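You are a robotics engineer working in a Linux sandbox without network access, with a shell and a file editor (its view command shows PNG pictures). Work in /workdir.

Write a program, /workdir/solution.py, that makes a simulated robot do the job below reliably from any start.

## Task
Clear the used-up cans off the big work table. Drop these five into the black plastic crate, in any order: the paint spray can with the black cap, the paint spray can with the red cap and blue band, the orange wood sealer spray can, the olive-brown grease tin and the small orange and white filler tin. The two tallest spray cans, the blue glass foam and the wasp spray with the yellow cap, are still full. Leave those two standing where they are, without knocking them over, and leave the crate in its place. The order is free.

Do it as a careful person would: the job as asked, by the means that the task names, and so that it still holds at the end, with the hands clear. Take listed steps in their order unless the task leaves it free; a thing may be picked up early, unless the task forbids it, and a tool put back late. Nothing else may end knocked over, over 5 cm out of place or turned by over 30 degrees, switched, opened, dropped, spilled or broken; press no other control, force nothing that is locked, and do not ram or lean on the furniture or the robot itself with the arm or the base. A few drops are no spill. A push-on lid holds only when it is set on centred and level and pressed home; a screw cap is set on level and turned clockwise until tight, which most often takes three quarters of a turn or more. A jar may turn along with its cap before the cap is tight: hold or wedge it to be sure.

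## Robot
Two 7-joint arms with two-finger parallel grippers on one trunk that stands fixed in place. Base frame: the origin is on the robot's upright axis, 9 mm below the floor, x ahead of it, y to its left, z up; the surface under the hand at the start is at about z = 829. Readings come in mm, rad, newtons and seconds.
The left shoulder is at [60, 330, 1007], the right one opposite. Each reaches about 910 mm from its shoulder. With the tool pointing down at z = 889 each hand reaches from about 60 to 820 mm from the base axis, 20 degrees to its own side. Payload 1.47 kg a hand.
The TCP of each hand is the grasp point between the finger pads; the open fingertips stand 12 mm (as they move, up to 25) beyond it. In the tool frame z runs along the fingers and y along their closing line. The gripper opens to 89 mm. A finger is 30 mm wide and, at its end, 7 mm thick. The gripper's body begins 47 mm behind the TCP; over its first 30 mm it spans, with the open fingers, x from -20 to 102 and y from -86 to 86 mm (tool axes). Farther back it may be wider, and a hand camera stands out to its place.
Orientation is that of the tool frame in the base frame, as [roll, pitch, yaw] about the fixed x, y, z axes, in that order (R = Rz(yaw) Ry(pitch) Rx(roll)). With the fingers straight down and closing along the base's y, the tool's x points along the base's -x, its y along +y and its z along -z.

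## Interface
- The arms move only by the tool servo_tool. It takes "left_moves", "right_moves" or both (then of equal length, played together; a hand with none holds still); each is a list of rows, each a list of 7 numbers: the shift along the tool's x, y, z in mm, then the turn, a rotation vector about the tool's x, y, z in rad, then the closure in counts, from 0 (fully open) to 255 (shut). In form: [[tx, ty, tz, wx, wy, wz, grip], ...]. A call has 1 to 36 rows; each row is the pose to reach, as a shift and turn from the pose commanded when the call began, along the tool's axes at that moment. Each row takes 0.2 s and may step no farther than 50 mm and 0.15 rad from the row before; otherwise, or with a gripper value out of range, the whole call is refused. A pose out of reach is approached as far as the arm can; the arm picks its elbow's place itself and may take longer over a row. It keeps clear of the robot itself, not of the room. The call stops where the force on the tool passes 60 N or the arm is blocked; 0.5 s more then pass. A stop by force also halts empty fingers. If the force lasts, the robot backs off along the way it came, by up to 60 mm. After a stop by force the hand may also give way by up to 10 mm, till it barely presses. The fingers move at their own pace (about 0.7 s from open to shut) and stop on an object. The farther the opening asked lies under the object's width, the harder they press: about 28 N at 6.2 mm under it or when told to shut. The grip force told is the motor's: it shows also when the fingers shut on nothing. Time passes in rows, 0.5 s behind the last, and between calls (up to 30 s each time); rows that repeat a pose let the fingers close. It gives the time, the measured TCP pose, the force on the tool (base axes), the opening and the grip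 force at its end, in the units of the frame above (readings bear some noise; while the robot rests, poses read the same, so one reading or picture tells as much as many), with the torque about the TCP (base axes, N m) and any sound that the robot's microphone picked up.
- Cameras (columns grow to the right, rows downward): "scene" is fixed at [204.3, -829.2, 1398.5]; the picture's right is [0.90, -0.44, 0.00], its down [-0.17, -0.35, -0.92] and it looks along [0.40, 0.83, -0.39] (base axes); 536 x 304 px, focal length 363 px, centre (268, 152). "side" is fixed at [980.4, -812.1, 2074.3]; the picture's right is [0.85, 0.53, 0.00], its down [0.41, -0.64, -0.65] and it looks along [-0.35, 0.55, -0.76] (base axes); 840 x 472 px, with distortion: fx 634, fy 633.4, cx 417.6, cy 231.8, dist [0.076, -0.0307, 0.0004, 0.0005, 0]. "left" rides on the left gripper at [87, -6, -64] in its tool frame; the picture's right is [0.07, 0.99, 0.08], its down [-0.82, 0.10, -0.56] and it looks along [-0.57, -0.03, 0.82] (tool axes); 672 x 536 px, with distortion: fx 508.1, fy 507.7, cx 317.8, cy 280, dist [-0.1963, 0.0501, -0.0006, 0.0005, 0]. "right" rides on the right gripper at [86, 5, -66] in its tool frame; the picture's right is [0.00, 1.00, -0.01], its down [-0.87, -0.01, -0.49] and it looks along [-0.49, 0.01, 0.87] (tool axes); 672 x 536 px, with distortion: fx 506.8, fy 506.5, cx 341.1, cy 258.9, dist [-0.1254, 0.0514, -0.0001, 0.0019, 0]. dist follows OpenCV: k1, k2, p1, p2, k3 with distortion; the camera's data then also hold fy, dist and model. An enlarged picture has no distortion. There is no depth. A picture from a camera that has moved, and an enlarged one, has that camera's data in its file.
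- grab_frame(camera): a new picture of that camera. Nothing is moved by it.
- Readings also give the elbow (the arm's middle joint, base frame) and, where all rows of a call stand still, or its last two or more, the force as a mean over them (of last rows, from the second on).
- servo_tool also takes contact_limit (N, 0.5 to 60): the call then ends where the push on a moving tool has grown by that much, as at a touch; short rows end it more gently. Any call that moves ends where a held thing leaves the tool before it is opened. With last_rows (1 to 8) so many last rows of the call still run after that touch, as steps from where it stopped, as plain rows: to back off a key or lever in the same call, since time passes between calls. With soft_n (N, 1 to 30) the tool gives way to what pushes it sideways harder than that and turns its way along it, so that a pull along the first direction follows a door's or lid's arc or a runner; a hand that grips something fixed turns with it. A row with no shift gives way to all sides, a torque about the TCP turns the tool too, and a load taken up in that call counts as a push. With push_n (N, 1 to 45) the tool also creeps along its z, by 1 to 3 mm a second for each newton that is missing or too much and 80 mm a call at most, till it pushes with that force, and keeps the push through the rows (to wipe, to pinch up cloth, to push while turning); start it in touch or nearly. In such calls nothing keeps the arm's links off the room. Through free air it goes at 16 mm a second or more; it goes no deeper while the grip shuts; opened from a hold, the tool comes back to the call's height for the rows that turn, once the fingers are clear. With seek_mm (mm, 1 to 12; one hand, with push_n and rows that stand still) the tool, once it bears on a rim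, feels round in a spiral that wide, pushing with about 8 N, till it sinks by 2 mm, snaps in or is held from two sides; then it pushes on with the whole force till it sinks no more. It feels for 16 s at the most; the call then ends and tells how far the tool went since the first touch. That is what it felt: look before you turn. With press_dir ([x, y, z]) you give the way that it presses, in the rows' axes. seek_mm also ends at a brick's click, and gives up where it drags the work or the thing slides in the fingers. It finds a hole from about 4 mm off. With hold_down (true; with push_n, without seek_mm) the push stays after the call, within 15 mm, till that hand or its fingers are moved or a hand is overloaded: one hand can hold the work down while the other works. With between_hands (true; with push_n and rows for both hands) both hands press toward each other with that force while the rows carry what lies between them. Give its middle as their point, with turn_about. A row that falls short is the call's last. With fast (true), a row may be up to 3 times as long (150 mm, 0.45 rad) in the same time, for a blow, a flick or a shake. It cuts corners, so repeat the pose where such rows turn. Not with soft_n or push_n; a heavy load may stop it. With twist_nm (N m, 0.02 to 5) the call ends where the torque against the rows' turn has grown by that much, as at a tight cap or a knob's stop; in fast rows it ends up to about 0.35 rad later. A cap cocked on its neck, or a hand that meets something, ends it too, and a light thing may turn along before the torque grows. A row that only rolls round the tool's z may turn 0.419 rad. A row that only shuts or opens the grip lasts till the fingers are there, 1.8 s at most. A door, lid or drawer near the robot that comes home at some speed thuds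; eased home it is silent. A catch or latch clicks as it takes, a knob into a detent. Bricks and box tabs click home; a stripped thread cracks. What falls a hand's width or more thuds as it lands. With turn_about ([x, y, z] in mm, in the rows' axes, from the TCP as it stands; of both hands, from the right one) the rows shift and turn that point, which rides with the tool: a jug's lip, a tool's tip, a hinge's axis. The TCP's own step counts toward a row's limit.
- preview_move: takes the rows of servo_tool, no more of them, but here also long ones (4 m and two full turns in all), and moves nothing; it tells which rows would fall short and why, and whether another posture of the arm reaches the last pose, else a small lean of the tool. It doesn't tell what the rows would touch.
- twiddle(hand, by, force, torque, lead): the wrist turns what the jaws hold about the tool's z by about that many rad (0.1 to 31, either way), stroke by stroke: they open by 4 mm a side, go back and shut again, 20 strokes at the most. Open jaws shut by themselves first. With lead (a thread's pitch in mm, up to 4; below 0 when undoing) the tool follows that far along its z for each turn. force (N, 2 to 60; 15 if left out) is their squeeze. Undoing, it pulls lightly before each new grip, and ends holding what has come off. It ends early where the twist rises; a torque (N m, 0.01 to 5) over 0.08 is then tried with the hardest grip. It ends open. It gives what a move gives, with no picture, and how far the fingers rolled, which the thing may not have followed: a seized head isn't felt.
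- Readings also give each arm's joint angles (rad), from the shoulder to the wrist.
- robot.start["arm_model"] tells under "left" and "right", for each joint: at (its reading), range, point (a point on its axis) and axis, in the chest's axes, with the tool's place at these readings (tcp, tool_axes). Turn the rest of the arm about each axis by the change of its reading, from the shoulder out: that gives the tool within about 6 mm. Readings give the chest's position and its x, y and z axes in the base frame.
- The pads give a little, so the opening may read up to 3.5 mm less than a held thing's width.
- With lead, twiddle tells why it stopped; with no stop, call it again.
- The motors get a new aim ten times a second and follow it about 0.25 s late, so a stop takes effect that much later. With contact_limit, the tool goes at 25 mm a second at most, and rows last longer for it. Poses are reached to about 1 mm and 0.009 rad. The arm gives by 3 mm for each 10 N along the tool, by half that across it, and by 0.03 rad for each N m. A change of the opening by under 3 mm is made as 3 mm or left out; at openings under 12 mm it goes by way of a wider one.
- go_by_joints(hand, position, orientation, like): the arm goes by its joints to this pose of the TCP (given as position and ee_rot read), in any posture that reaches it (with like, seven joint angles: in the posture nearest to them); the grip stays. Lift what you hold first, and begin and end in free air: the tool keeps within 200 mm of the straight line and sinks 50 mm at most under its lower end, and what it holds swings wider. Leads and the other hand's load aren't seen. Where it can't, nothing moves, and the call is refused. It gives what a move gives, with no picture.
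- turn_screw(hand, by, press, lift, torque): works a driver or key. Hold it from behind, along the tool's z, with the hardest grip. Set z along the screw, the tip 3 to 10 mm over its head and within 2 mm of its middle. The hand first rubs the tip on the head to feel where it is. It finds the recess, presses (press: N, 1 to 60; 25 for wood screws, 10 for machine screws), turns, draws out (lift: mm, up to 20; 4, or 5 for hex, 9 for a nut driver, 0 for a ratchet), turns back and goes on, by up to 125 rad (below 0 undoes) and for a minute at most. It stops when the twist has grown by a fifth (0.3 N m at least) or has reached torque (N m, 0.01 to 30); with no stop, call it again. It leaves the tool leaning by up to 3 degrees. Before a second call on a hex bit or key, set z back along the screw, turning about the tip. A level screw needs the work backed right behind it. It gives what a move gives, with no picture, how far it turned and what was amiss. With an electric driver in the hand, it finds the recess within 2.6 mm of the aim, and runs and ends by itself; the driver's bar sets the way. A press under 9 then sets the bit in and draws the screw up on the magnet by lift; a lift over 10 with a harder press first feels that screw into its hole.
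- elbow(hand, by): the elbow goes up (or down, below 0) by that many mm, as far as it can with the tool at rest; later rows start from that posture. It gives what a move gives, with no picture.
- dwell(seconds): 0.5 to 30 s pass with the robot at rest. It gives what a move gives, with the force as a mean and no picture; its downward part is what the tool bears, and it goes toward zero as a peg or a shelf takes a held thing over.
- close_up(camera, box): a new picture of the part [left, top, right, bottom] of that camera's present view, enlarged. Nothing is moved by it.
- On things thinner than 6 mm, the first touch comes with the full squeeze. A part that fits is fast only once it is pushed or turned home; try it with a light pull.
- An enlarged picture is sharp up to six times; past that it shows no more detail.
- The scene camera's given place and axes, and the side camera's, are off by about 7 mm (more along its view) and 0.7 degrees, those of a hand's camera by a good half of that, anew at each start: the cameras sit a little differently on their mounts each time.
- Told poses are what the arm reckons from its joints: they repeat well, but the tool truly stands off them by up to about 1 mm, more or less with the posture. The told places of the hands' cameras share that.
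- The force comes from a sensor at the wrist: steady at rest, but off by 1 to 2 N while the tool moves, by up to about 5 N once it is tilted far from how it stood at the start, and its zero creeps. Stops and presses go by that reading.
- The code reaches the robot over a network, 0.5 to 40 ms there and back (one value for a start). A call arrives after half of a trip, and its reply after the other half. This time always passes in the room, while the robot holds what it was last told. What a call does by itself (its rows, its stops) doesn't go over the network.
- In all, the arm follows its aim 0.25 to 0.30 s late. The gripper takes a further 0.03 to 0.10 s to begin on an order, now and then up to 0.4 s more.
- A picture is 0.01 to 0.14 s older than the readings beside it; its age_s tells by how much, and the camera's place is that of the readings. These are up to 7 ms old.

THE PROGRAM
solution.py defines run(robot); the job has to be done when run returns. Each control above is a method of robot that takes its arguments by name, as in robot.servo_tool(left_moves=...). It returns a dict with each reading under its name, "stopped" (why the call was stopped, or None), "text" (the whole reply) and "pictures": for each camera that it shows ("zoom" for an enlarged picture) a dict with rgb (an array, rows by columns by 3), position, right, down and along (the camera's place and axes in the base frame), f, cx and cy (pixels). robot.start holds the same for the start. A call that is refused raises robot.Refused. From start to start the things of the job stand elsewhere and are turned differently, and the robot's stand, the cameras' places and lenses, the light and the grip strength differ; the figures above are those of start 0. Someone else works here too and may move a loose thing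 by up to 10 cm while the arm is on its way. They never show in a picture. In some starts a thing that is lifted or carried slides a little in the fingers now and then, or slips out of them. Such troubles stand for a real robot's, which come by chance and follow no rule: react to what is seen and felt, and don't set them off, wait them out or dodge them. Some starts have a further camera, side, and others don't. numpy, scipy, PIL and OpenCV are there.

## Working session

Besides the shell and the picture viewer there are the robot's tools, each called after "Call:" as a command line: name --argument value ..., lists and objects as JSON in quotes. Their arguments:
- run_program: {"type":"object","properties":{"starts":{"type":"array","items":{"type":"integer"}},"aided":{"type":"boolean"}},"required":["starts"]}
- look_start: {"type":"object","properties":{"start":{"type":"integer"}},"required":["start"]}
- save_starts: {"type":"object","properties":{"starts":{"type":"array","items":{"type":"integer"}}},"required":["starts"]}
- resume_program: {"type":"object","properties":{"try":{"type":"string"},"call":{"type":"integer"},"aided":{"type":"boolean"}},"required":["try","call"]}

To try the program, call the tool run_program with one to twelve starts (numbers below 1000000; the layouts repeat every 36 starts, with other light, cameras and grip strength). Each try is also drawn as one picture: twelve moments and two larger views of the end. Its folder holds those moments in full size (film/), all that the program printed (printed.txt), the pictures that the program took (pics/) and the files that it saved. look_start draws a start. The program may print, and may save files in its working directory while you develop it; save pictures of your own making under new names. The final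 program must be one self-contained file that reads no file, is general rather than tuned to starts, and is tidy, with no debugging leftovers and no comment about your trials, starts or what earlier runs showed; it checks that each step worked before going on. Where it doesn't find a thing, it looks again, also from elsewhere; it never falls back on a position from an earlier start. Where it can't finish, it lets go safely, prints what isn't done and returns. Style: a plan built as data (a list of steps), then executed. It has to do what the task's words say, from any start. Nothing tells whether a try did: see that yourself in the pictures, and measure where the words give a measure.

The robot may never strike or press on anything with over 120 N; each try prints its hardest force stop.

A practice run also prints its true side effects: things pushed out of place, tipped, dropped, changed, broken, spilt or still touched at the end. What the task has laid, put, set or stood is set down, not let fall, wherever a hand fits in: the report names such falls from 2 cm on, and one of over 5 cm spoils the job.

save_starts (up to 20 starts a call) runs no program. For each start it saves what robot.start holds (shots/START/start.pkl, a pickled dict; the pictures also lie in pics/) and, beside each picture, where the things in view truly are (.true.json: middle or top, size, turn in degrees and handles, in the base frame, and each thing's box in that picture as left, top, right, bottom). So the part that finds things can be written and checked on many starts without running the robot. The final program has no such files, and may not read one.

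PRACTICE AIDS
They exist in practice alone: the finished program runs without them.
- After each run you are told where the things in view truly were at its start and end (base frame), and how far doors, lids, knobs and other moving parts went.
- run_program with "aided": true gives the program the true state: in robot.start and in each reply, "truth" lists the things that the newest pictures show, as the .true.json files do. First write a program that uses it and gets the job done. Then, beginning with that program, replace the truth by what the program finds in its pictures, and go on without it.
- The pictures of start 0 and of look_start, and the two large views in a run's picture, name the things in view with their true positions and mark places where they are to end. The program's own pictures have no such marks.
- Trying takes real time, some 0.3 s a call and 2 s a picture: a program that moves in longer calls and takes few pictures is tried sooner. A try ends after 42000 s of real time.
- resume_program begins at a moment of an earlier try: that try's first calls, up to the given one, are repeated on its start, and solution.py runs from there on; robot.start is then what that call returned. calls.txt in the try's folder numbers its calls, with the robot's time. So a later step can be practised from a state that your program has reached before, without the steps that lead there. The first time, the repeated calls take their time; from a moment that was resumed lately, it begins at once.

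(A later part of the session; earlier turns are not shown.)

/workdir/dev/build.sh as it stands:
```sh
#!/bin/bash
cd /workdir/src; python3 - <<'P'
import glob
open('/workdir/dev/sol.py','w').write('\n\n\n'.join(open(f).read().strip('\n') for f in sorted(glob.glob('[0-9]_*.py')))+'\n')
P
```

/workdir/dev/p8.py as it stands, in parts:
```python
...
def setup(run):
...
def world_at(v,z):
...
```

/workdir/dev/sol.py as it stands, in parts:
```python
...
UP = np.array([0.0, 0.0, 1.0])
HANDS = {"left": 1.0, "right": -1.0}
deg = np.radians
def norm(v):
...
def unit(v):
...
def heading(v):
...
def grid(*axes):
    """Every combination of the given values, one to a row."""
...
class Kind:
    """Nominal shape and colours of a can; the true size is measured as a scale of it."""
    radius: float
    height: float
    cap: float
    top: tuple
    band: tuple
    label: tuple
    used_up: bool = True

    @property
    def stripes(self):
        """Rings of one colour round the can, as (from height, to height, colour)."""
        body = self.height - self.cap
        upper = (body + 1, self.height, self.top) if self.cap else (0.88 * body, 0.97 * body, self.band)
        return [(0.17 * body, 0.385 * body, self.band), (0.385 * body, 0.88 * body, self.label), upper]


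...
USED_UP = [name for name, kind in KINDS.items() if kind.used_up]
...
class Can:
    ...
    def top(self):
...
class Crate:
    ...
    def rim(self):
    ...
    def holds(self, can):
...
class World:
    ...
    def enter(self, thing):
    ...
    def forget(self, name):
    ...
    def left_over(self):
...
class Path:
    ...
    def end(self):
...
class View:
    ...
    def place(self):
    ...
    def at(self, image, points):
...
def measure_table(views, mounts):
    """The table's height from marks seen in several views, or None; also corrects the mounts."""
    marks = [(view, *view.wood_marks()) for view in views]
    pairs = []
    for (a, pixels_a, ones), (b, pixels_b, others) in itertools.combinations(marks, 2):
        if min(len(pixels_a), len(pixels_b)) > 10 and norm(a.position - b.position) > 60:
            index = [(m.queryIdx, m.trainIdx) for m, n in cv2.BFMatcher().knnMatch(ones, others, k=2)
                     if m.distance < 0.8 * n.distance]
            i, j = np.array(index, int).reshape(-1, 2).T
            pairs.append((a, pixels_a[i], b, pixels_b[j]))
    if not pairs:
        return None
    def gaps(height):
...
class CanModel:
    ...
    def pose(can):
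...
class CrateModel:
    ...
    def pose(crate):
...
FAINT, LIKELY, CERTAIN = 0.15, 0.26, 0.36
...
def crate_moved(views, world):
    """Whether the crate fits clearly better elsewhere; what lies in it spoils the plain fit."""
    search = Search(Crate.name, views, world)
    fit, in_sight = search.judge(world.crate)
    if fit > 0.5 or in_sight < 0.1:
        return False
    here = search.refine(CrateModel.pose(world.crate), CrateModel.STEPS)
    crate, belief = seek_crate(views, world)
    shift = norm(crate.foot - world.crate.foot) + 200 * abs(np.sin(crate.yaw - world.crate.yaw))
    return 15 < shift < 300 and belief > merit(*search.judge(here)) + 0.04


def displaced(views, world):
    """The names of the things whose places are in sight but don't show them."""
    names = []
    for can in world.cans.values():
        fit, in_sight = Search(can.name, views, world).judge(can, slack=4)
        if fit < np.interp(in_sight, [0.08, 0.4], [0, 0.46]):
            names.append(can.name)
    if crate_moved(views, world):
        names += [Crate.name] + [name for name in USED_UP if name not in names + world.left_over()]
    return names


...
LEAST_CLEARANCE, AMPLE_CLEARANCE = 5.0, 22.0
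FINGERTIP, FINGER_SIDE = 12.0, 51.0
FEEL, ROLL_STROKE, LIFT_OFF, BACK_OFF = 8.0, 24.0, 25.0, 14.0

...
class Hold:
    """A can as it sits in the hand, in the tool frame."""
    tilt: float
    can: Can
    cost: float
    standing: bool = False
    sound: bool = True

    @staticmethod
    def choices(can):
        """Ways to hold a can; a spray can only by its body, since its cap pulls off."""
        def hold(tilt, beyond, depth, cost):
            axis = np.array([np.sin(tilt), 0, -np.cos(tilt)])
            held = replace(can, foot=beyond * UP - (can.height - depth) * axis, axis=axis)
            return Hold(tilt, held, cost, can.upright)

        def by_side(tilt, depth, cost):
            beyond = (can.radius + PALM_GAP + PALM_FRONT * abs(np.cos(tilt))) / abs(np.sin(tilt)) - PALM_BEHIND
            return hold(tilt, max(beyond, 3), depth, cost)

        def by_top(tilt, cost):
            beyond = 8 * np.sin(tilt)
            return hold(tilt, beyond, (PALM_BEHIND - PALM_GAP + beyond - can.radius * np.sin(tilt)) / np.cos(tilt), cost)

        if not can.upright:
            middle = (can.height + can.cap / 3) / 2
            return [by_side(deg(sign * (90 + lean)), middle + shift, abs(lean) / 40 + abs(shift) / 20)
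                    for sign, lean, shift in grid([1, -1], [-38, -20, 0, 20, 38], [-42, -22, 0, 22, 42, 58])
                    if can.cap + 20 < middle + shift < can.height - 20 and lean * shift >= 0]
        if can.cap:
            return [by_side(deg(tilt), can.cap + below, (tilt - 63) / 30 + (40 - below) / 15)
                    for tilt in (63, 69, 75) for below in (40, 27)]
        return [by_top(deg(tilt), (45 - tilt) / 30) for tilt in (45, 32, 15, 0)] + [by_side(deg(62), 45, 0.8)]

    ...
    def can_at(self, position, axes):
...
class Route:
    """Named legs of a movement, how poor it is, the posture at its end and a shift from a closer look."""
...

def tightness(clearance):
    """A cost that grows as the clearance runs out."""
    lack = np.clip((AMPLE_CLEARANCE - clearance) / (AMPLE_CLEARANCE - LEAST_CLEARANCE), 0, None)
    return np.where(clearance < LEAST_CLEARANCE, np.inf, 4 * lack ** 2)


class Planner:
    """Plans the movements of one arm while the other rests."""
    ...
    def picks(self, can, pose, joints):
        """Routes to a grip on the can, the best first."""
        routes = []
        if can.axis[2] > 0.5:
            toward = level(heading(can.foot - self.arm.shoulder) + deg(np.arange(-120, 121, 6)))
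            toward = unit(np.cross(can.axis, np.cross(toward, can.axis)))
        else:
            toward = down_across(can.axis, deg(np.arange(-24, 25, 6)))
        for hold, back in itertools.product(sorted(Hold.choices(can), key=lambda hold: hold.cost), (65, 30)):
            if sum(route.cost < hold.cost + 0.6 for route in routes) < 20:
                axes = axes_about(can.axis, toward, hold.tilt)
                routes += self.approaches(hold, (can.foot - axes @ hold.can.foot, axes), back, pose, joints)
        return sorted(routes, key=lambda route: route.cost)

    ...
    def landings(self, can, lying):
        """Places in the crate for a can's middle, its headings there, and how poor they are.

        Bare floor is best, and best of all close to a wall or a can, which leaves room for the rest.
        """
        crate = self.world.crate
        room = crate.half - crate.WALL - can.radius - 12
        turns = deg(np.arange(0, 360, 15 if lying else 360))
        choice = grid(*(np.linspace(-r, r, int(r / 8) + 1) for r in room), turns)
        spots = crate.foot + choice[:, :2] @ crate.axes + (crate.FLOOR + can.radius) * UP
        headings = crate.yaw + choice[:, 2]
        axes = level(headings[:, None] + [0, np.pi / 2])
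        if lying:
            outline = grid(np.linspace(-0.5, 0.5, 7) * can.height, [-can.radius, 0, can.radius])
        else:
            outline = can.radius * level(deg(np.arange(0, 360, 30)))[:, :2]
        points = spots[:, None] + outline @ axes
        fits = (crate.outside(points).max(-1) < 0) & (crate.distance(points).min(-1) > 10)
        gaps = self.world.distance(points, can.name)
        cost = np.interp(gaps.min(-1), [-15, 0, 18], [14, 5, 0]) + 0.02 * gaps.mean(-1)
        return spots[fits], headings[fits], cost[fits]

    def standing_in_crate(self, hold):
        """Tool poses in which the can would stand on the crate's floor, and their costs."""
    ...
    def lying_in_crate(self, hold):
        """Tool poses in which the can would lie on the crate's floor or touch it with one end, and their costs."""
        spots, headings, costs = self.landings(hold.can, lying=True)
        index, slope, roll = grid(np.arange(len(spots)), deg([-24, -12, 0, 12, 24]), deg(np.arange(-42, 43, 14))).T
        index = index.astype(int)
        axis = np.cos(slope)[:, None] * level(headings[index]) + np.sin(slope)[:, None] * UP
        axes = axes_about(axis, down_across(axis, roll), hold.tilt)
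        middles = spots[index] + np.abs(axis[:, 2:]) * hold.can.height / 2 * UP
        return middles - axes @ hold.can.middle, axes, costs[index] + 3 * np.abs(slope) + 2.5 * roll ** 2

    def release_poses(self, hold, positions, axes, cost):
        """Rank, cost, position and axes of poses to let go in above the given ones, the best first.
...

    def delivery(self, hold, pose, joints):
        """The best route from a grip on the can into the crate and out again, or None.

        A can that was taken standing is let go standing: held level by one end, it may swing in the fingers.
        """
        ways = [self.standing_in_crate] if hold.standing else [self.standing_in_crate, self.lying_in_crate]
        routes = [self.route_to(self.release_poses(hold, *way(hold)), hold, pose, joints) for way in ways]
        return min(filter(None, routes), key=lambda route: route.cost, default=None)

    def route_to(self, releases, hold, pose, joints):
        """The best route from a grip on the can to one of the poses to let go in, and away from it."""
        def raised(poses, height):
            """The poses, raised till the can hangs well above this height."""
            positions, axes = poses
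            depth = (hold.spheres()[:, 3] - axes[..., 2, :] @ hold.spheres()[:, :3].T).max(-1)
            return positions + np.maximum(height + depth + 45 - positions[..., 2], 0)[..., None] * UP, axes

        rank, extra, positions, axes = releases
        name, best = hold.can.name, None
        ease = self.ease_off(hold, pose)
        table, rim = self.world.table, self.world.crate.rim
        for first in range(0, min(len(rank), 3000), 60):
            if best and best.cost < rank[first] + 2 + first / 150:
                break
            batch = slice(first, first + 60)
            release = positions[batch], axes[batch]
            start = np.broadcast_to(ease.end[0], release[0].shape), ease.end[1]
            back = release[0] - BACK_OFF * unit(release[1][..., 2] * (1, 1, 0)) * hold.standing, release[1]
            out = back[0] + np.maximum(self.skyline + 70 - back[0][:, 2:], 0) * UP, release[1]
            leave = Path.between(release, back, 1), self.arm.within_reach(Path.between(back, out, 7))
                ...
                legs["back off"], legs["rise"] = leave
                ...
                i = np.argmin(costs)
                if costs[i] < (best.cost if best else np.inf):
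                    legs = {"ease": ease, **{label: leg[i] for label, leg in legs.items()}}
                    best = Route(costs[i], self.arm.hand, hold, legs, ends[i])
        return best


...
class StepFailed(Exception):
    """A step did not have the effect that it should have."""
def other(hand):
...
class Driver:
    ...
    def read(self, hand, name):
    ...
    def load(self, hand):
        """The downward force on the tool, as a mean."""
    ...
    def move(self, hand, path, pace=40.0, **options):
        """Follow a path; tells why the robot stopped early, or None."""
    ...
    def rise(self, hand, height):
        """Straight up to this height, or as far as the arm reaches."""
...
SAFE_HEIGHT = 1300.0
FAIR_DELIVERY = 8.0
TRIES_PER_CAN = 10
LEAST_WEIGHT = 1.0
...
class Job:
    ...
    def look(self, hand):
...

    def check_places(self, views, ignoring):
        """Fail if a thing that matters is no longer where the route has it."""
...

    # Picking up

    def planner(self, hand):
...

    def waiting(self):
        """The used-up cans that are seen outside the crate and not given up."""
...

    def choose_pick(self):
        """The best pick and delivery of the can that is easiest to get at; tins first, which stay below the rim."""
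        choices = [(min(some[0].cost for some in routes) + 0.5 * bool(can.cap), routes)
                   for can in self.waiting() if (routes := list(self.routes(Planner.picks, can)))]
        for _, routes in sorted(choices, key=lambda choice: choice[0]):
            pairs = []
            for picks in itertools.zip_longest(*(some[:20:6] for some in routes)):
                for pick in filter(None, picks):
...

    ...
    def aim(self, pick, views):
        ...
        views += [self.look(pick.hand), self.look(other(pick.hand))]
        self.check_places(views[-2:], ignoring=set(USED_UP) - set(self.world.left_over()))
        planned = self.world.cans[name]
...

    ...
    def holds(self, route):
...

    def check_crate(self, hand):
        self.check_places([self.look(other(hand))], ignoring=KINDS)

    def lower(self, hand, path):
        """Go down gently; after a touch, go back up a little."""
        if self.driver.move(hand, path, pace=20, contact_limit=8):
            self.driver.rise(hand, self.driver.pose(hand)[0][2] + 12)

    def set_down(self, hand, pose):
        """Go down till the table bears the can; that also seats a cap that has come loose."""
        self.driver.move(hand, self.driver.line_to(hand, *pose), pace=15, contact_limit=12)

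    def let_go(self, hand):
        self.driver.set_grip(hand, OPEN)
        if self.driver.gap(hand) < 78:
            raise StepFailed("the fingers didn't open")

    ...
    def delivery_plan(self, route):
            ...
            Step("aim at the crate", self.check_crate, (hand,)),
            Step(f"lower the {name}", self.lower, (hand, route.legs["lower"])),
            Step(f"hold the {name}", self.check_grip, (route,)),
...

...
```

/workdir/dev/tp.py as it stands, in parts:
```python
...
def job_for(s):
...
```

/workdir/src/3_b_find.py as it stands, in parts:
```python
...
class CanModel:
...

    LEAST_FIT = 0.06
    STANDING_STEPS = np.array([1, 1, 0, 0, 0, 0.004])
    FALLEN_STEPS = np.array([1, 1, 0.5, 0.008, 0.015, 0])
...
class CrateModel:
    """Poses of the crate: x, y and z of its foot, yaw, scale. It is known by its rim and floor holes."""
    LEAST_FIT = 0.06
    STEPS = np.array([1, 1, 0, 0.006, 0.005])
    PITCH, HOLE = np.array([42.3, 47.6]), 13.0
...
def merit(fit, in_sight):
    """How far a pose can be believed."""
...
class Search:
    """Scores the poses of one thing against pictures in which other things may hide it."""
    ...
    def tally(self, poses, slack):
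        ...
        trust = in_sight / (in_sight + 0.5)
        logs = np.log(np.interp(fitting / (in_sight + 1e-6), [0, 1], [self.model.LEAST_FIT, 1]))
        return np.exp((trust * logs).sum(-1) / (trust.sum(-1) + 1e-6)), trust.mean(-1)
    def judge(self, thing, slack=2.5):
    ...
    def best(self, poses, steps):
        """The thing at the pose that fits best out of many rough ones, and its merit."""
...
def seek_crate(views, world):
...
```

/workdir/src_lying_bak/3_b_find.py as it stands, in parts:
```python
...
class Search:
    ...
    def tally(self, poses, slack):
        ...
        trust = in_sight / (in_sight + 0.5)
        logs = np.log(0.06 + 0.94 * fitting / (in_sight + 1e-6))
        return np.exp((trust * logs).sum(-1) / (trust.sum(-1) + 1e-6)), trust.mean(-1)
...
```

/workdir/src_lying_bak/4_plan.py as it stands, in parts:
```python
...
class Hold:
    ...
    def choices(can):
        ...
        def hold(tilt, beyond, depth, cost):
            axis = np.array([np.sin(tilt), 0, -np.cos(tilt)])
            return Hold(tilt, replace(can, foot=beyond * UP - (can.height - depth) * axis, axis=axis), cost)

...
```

```bash
cd /workdir; python3 - <<'E'
p='src/3_b_find.py'; s=open(p).read()
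s=s.replace("logs = np.log(0.06 + 0.94 * fitting / (in_sight + 1e-6))","logs = np.log(np.interp(fitting / (in_sight + 1e-6), [0, 1], [self.model.LEAST_FIT, 1]))")
s=s.replace("    STANDING_STEPS =","    LEAST_FIT = 0.06\n    STANDING_STEPS =").replace("    STEPS = np.array([1, 1, 0, 0.006","    LEAST_FIT = 0.06\n    STEPS = np.array([1, 1, 0, 0.006")
open(p,'w').write(s)
E
cd dev; ./build.sh; cat > p20.py <<'E'
from p8 import *
def sh(c,w): return norm(c.foot-w.crate.foot)+200*abs(np.sin(c.yaw-w.crate.yaw))
for run,sets in (('025_start25',[range(100,102),range(102,105),range(105,119)]),('026_start25',[range(62,65),range(0,14)]),('026_start21',[range(62,65),range(60,61)]),('026_start22',[range(62,65),range(61,62)]),('024_start21',[range(31,32),range(32,33)])):
    V,z=setup(run); w0=world_at(V[14],z)
    for idx in sets:
        VV=[V[i] for i in idx]; w=world_at(VV[0],z); w.enter(w0.crate)
        for n in list(w.cans):
            if w.crate.holds(w.cans[n]): w.forget(n)
        out=[]
        for lf in (.06,.2,.3):
            CrateModel.LEAST_FIT=lf; se=Search('crate',VV,w); c,m=seek_crate(VV,w)
            g=grid(np.arange(500,1100,12),np.arange(-500,500,12),[z],deg(np.arange(0,180,7.5)),[w.crate.scale]); c2,m2=se.best(g[norm(g[:,:3]-w.crate.foot)>35],CrateModel.STEPS)
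            out.append(f'true {merit(*se.judge(w.crate)):.2f} best {m:.2f} s{sh(c,w):.0f} other {m2:.2f} s{sh(c2,w):.0f} |')
        print(run,idx,*out)
E
python3 p20.py
```

```text
025_start25 range(100, 102) true 0.03 best 0.11 s285 other 0.11 s285 | true 0.14 best 0.17 s284 other 0.17 s284 | true 0.20 best 0.21 s447 other 0.21 s447 |
025_start25 range(102, 105) true 0.07 best 0.07 s317 other 0.07 s317 | true 0.18 best 0.16 s296 other 0.16 s296 | true 0.24 best 0.21 s284 other 0.21 s284 |
025_start25 range(105, 119) true 0.08 best 0.06 s292 other 0.06 s292 | true 0.19 best 0.15 s475 other 0.15 s475 | true 0.25 best 0.20 s296 other 0.20 s296 |
026_start25 range(62, 65) true 0.09 best 0.08 s279 other 0.08 s279 | true 0.20 best 0.16 s285 other 0.16 s285 | true 0.26 best 0.21 s279 other 0.21 s279 |
026_start25 range(0, 14) true 0.39 best 0.39 s0 other 0.26 s42 | true 0.43 best 0.43 s0 other 0.32 s42 | true 0.45 best 0.45 s0 other 0.37 s42 |
026_start21 range(62, 65) true 0.09 best 0.05 s329 other 0.05 s329 | true 0.19 best 0.14 s293 other 0.14 s293 | true 0.25 best 0.20 s194 other 0.20 s194 |
026_start21 range(60, 61) true 0.07 best 0.05 s265 other 0.05 s265 | true 0.16 best 0.13 s459 other 0.13 s459 | true 0.21 best 0.18 s459 other 0.18 s459 |
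026_start22 range(62, 65) true 0.09 best 0.07 s394 other 0.07 s394 | true 0.19 best 0.15 s253 other 0.15 s253 | true 0.25 best 0.20 s346 other 0.20 s346 |
026_start22 range(61, 62) true 0.04 best 0.07 s476 other 0.07 s476 | true 0.11 best 0.15 s471 other 0.15 s471 | true 0.15 best 0.20 s472 other 0.20 s472 |
024_start21 range(31, 32) true 0.10 best 0.14 s12 other 0.12 s87 | true 0.18 best 0.21 s12 other 0.19 s87 | true 0.22 best 0.22 s86 other 0.22 s86 |
024_start21 range(32, 33) true 0.10 best 0.14 s12 other 0.12 s87 | true 0.17 best 0.19 s87 other 0.19 s87 | true 0.22 best 0.22 s87 other 0.22 s87 |
```

```bash
cd /workdir; python3 - <<'E'
def sub(s,a,b):
    assert a in s,a
    return s.replace(a,b)
p='src/3_b_find.py'; s=open(p).read()
s=sub(s,"logs = np.log(np.interp(fitting / (in_sight + 1e-6), [0, 1], [self.model.LEAST_FIT, 1]))","logs = np.log(0.06 + 0.94 * fitting / (in_sight + 1e-6))")
s=sub(s,"    LEAST_FIT = 0.06\n","")
s=sub(s,"    return 15 < shift < 300 and belief > merit(*search.judge(here)) + 0.04","    return 15 < shift < 250 and belief > max(FAINT, merit(*search.judge(here)) + 0.04)")
s=sub(s,'''    if crate_moved(views, world):
        names += [Crate.name] + [name for name in USED_UP if name not in names + world.left_over()]
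    return names
''','''    return names + [Crate.name] * crate_moved(views, world)
''').replace("    return 15 < shift < 250 and belief > max(FAINT, merit(*search.judge(here)) + 0.04)","    return bool(15 < shift < 250 and belief > max(FAINT, merit(*search.judge(here)) + 0.04))")
open(p,'w').write(s)

p='src/4_plan.py'; s=open(p).read()
s=sub(s,'''        Bare floor is best, and best of all close to a wall or a can, which leaves room for the rest.
''','''        Bare floor is best: far back, on this arm's side and close to a wall or a can, to leave room for the rest.
''')
s=sub(s,'''+ 0.02 * gaps.mean(-1)
''','''+ 0.02 * gaps.mean(-1)
        cost += 1 - (spots - crate.foot) @ (0.01, 0.012 * HANDS[self.arm.hand], 0)
''')
a=s.index('    def delivery('); b=s.index('    def route_to(')
s=s[:a]+'''    def delivery(self, hold, pose, joints):
        """The best route from a grip on the can into the crate and out again, or None."""
        routes = []
        for way in (self.standing_in_crate, self.lying_in_crate):
            if all(route.cost > FAIR_DELIVERY for route in routes):
                routes += self.routes_to(self.release_poses(hold, *way(hold)), hold, pose, joints)
        return min(routes, key=by_cost, default=None)

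'''+s[b:]
s=sub(s,'''    def route_to(self, releases, hold, pose, joints):
        """The best route from a grip on the can to one of the poses to let go in, and away from it."""''','''    def routes_to(self, releases, hold, pose, joints):
        """Good routes from a grip on the can to one of the poses to let go in, and away from it."""''')
s=sub(s,"name, best = hold.can.name, None","name, routes = hold.can.name, []")
s=sub(s,"if best and best.cost < rank[first] + 2 + first / 150:","if any(route.cost < rank[first] + 2 + first / 150 for route in routes):")
s=sub(s,"if costs[i] < (best.cost if best else np.inf):","if np.isfinite(costs[i]):")
s=sub(s,'''                    best = Route(costs[i], self.arm.hand, hold, legs, ends[i])
        return best''','''                    routes.append(Route(costs[i], self.arm.hand, hold, legs, ends[i]))
        return routes''')
s=sub(s,"BACK_OFF * unit(release[1][..., 2] * (1, 1, 0)) * hold.standing","BACK_OFF * release[1][..., 2] * (1, 1, 0)").replace("25.0, 14.0","25.0, 16.0")
s=sub(s,'''        """Tool poses in which the can would lie on the crate's floor or touch it with one end, and their costs."""
        spots, headings, costs = self.landings(hold.can, lying=True)
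''','''        """Tool poses in which the can would lie on the crate's floor or touch it with one end, and their costs.

        A spray can that is held level off its middle may swing and knock its cap against the hand.
        """
        spots, headings, costs = self.landings(hold.can, lying=True)
        if hold.can.cap:
            costs += 2 + 0.25 * abs(hold.can.balance @ hold.can.axis)
''')
s=sub(s,"    standing: bool = False\n","")
s=sub(s,"            held = replace(can, foot=beyond * UP - (can.height - depth) * axis, axis=axis)\n            return Hold(tilt, held, cost, can.upright)","            return Hold(tilt, replace(can, foot=beyond * UP - (can.height - depth) * axis, axis=axis), cost)")
s=sub(s,'''            middle = (can.height + can.cap / 3) / 2
            return [by_side(deg(sign * (90 + lean)), middle + shift, abs(lean) / 40 + abs(shift) / 20)
                    for sign, lean, shift in grid([1, -1], [-38, -20, 0, 20, 38], [-42, -22, 0, 22, 42, 58])''','''            middle = norm(can.top - can.balance)
            return [by_side(deg(sign * (90 + lean)), middle + shift,
                            abs(lean + 15) / 40 + abs(shift + 8) / 20 - 0.3 * sign)
                    for sign, lean, shift in grid([1, -1], [-38, -22, 0, 20, 38], [-40, -18, 0, 22, 42, 58])''')
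s=s.replace("key=lambda route: route.cost","key=by_cost").replace("key=lambda hold: hold.cost","key=by_cost")
s=sub(s,"FINGERTIP, FINGER_SIDE =","FAIR_DELIVERY = 8.0\nFINGERTIP, FINGER_SIDE =")
s=sub(s,"def tightness(clearance):","def by_cost(choice):\n    return choice.cost\n\n\ndef varied(routes):\n    \"\"\"A sample of sorted routes: the best one for each of a few holds, and two more.\"\"\"\n    by_hold = {id(route.hold): route for route in reversed(routes)}\n    return sorted(by_hold.values(), key=by_cost)[:3] + routes[8:20:8]\n\n\ndef tightness(clearance):")
open(p,'w').write(s)

p='src/1_things.py'; s=open(p).read()
s=sub(s,'''    @property
    def upright(self):''','''    @property
    def balance(self):
        return self.middle - self.axis * self.cap / 6

    @property
    def upright(self):''')
open(p,'w').write(s)

p='src/6_job.py'; s=open(p).read()
s=sub(s,"FAIR_DELIVERY = 8.0\n","").replace("key=lambda route: route.cost","key=by_cost")
a=s.index('    def check_places('); b=s.index('    # Picking up')
s=s[:a]+'''    def check_places(self, views):
        """Fail if a thing on the table, or more than one can that stands in the crate, has left its place."""
        moved = displaced(views, self.world)
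        in_crate = [self.world.cans[name] for name in moved if name in USED_UP and name not in self.world.left_over()]
        if len(moved) > len(in_crate) or sum(can.upright for can in in_crate) > 1:
            for name in moved:
                self.world.forget(name)
            raise StepFailed(f"the {' and the '.join(moved)} moved")

'''+s[b:]
s=sub(s,"self.check_places(views[-2:], ignoring=set(USED_UP) - set(self.world.left_over()))","self.check_places(views[-2:])")
a=s.index('    def check_crate('); b=s.index('    def set_down(')
s=s[:a]+'''    def check_crate(self, hand):
        if crate_moved([self.look(other(hand))], self.world):
            self.world.forget(Crate.name)
            raise StepFailed("it has moved")

    def lower(self, route):
        """Go down gently; after a touch, take the load off again."""
        hand = route.hand
        if self.driver.move(hand, route.legs["lower"], pace=20, contact_limit=8):
            self.driver.rise(hand, self.driver.pose(hand)[0][2] + 6)
        can, crate = route.hold.can_at(*self.driver.pose(hand)), self.world.crate
        short = norm(self.driver.pose(hand)[0] - route.legs["lower"].end[0])
        if short > 15 and min(can.foot[2], can.top[2]) > crate.rim - 60:
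            raise StepFailed(f"it stopped {short:.0f} mm short")

'''+s[b:]
s=sub(s,'self.lower, (hand, route.legs["lower"]))','self.lower, (route,))')
a=s.index('    def choose_pick('); b=s.index('            pairs = []')
s=s[:a]+'''    def choose_pick(self):
        """The best pick and delivery of the can that is easiest to get at."""
        choices = [list(self.routes(Planner.picks, can)) for can in self.waiting()]
        for routes in sorted(filter(None, choices), key=lambda routes: min(some[0].cost for some in routes)):
'''+s[b:]
s=sub(s,"*(some[:20:6] for some in routes)","*map(varied, routes)")
open(p,'w').write(s)
E
cd dev; ./build.sh; cat sol.py hook.py > ../solution.py
(timeout 570 python3 tp.py 0 2 4 12 14 16 18 20 > o1.txt 2>&1 & timeout 570 python3 tp.py 5 7 9 11 17 19 21 23 > o2.txt 2>&1; wait); cat o1.txt o2.txt | grep -E "f1[0-9][0-9]|NO|Err|LY"; cat o1.txt o2.txt | wc -l
```

```text
16 [867 -81] gr 0/3 f27|br 0/8 f100|rl 0/5 f75|fr 0/6 f51|wl 0/5 f63| t31
18 [ 842 -137] rr 0/4 f39|gr 0/4 f3|fl 0/4 f51|bl 0/7 f75|wl 1/13 f100| t39
20 [858  33] rr 0/4 f51|bl 0/6 f63|gl 0/5 f39|wr 1/4 f39|fl 1/19 f160 g-56| t121
21 [880 -77] rr 0/4 f51|bl 0/6 f87|wr 0/7 f75|fr 1/8 f51|gr 0/14 f120|
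14
```

```bash
cd /workdir/dev; grep -o "^[0-9]* \| t[0-9]*$" o1.txt o2.txt | cut -d: -f2 | tr '\n' ' '; echo; cat > p17.py <<'E'
from tp import *
np.set_printoptions(precision=0,suppress=True,linewidth=200)
for a in sys.argv[1:]:
    s,ns=a.split(':'); s=int(s); j=job_for(s); w0=j.world; w=pickle.load(open(f'/tmp/w{s}.pkl','rb'))
    for n in USED_UP:
        if n[0] in ns: w.cans[n]=w0.cans[n]
    j.world=w; n=[n for n in USED_UP if n[0]==ns[0]][0]
    print(a,w.crate.foot[:2],[(k[:2],*c.foot[:2].astype(int).tolist()) for k,c in w.cans.items()])
    for some in j.routes(Planner.picks,w.cans[n]):
        for r in {id(r.hold):r for r in reversed(some)}.values():
            P=j.planner(r.hand); t=time.time(); rel=P.release_poses(r.hold,*P.standing_in_crate(r.hold)); d=P.delivery(r.hold,r.legs['approach'].end,r.joints)
            print(f'  {r.hand} tilt {np.degrees(r.hold.tilt):.0f} az {np.degrees(heading(r.legs["approach"].end[1][:,0])):.0f} pick {r.cost:.1f} rank',rel[0][:1],d and round(d.cost,1),f't{time.time()-t:.0f}')
E
python3 p17.py 20:f
```

```text
0   t44 2   t46 4   t32 12   t90 14   t74 16   t31 18   t39 20   t121 5   t38 7   t60 9   t93 11   t44 17   t145 19   t36 21  
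20:f [858.  33.] [('gl', 763, 291), ('wa', 435, -76), ('wo', 798, -12), ('re', 872, -75), ('fi', 537, -99), ('bl', 861, 125), ('gr', 785, 95)]
  left tilt 62 az -114 pick 2.4 rank [10.] 13.5 t5
  left tilt 15 az -138 pick 1.6 rank [] 30.2 t4
  left tilt 32 az -126 pick 1.9 rank [17.] 20.5 t4
  left tilt 45 az -126 pick 1.2 rank [17.] 19.0 t5
  left tilt 62 az -120 pick 2.1 rank [10.] 13.9 t4
  left tilt 15 az -138 pick 1.6 rank [] 30.1 t4
  left tilt 32 az -138 pick 1.0 rank [17.] 20.5 t4
  left tilt 45 az -126 pick 1.3 rank [17.] 19.1 t5
  right tilt 32 az 110 pick 1.1 rank [] 33.9 t3
  right tilt 15 az 116 pick 1.5 rank [] None t3
  right tilt 45 az 134 pick 0.7 rank [26.] None t4
  right tilt 62 az 110 pick 1.4 rank [16.] None t3
  right tilt 32 az 116 pick 1.0 rank [] 33.8 t4
  right tilt 45 az 116 pick 0.6 rank [26.] 29.1 t4
  right tilt 62 az 110 pick 1.4 rank [16.] 20.2 t3
```

```bash
cd /workdir; python3 - <<'E'
p='src/6_job.py'; s=open(p).read()
a=s.index('    def choose_pick('); b=s.index('            pairs = []')
s=s[:a]+'''    def choose_pick(self):
        """The best pick and delivery of the can that is easiest to get at; tins first, which stay below the rim."""
        choices = [(min(some[0].cost for some in routes) + 0.5 * bool(can.cap), routes)
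                   for can in self.waiting() if (routes := list(self.routes(Planner.picks, can)))]
        for _, routes in sorted(choices, key=lambda choice: choice[0]):
'''+s[b:]
open(p,'w').write(s)
E
sed -i 's/key=by_cost)\[:3\] + routes\[8:20:8\]/key=by_cost)[:4] + routes[8:20:8]/' src/4_plan.py; cd dev; ./build.sh; cat sol.py hook.py > ../solution.py; python3 tp.py 20
```

```text
20 [858  33] gl 0/4 f15|fr 1/5 f51|rr 0/5 f27|bl 0/8 f100|wr 1/8 f51| t68
```

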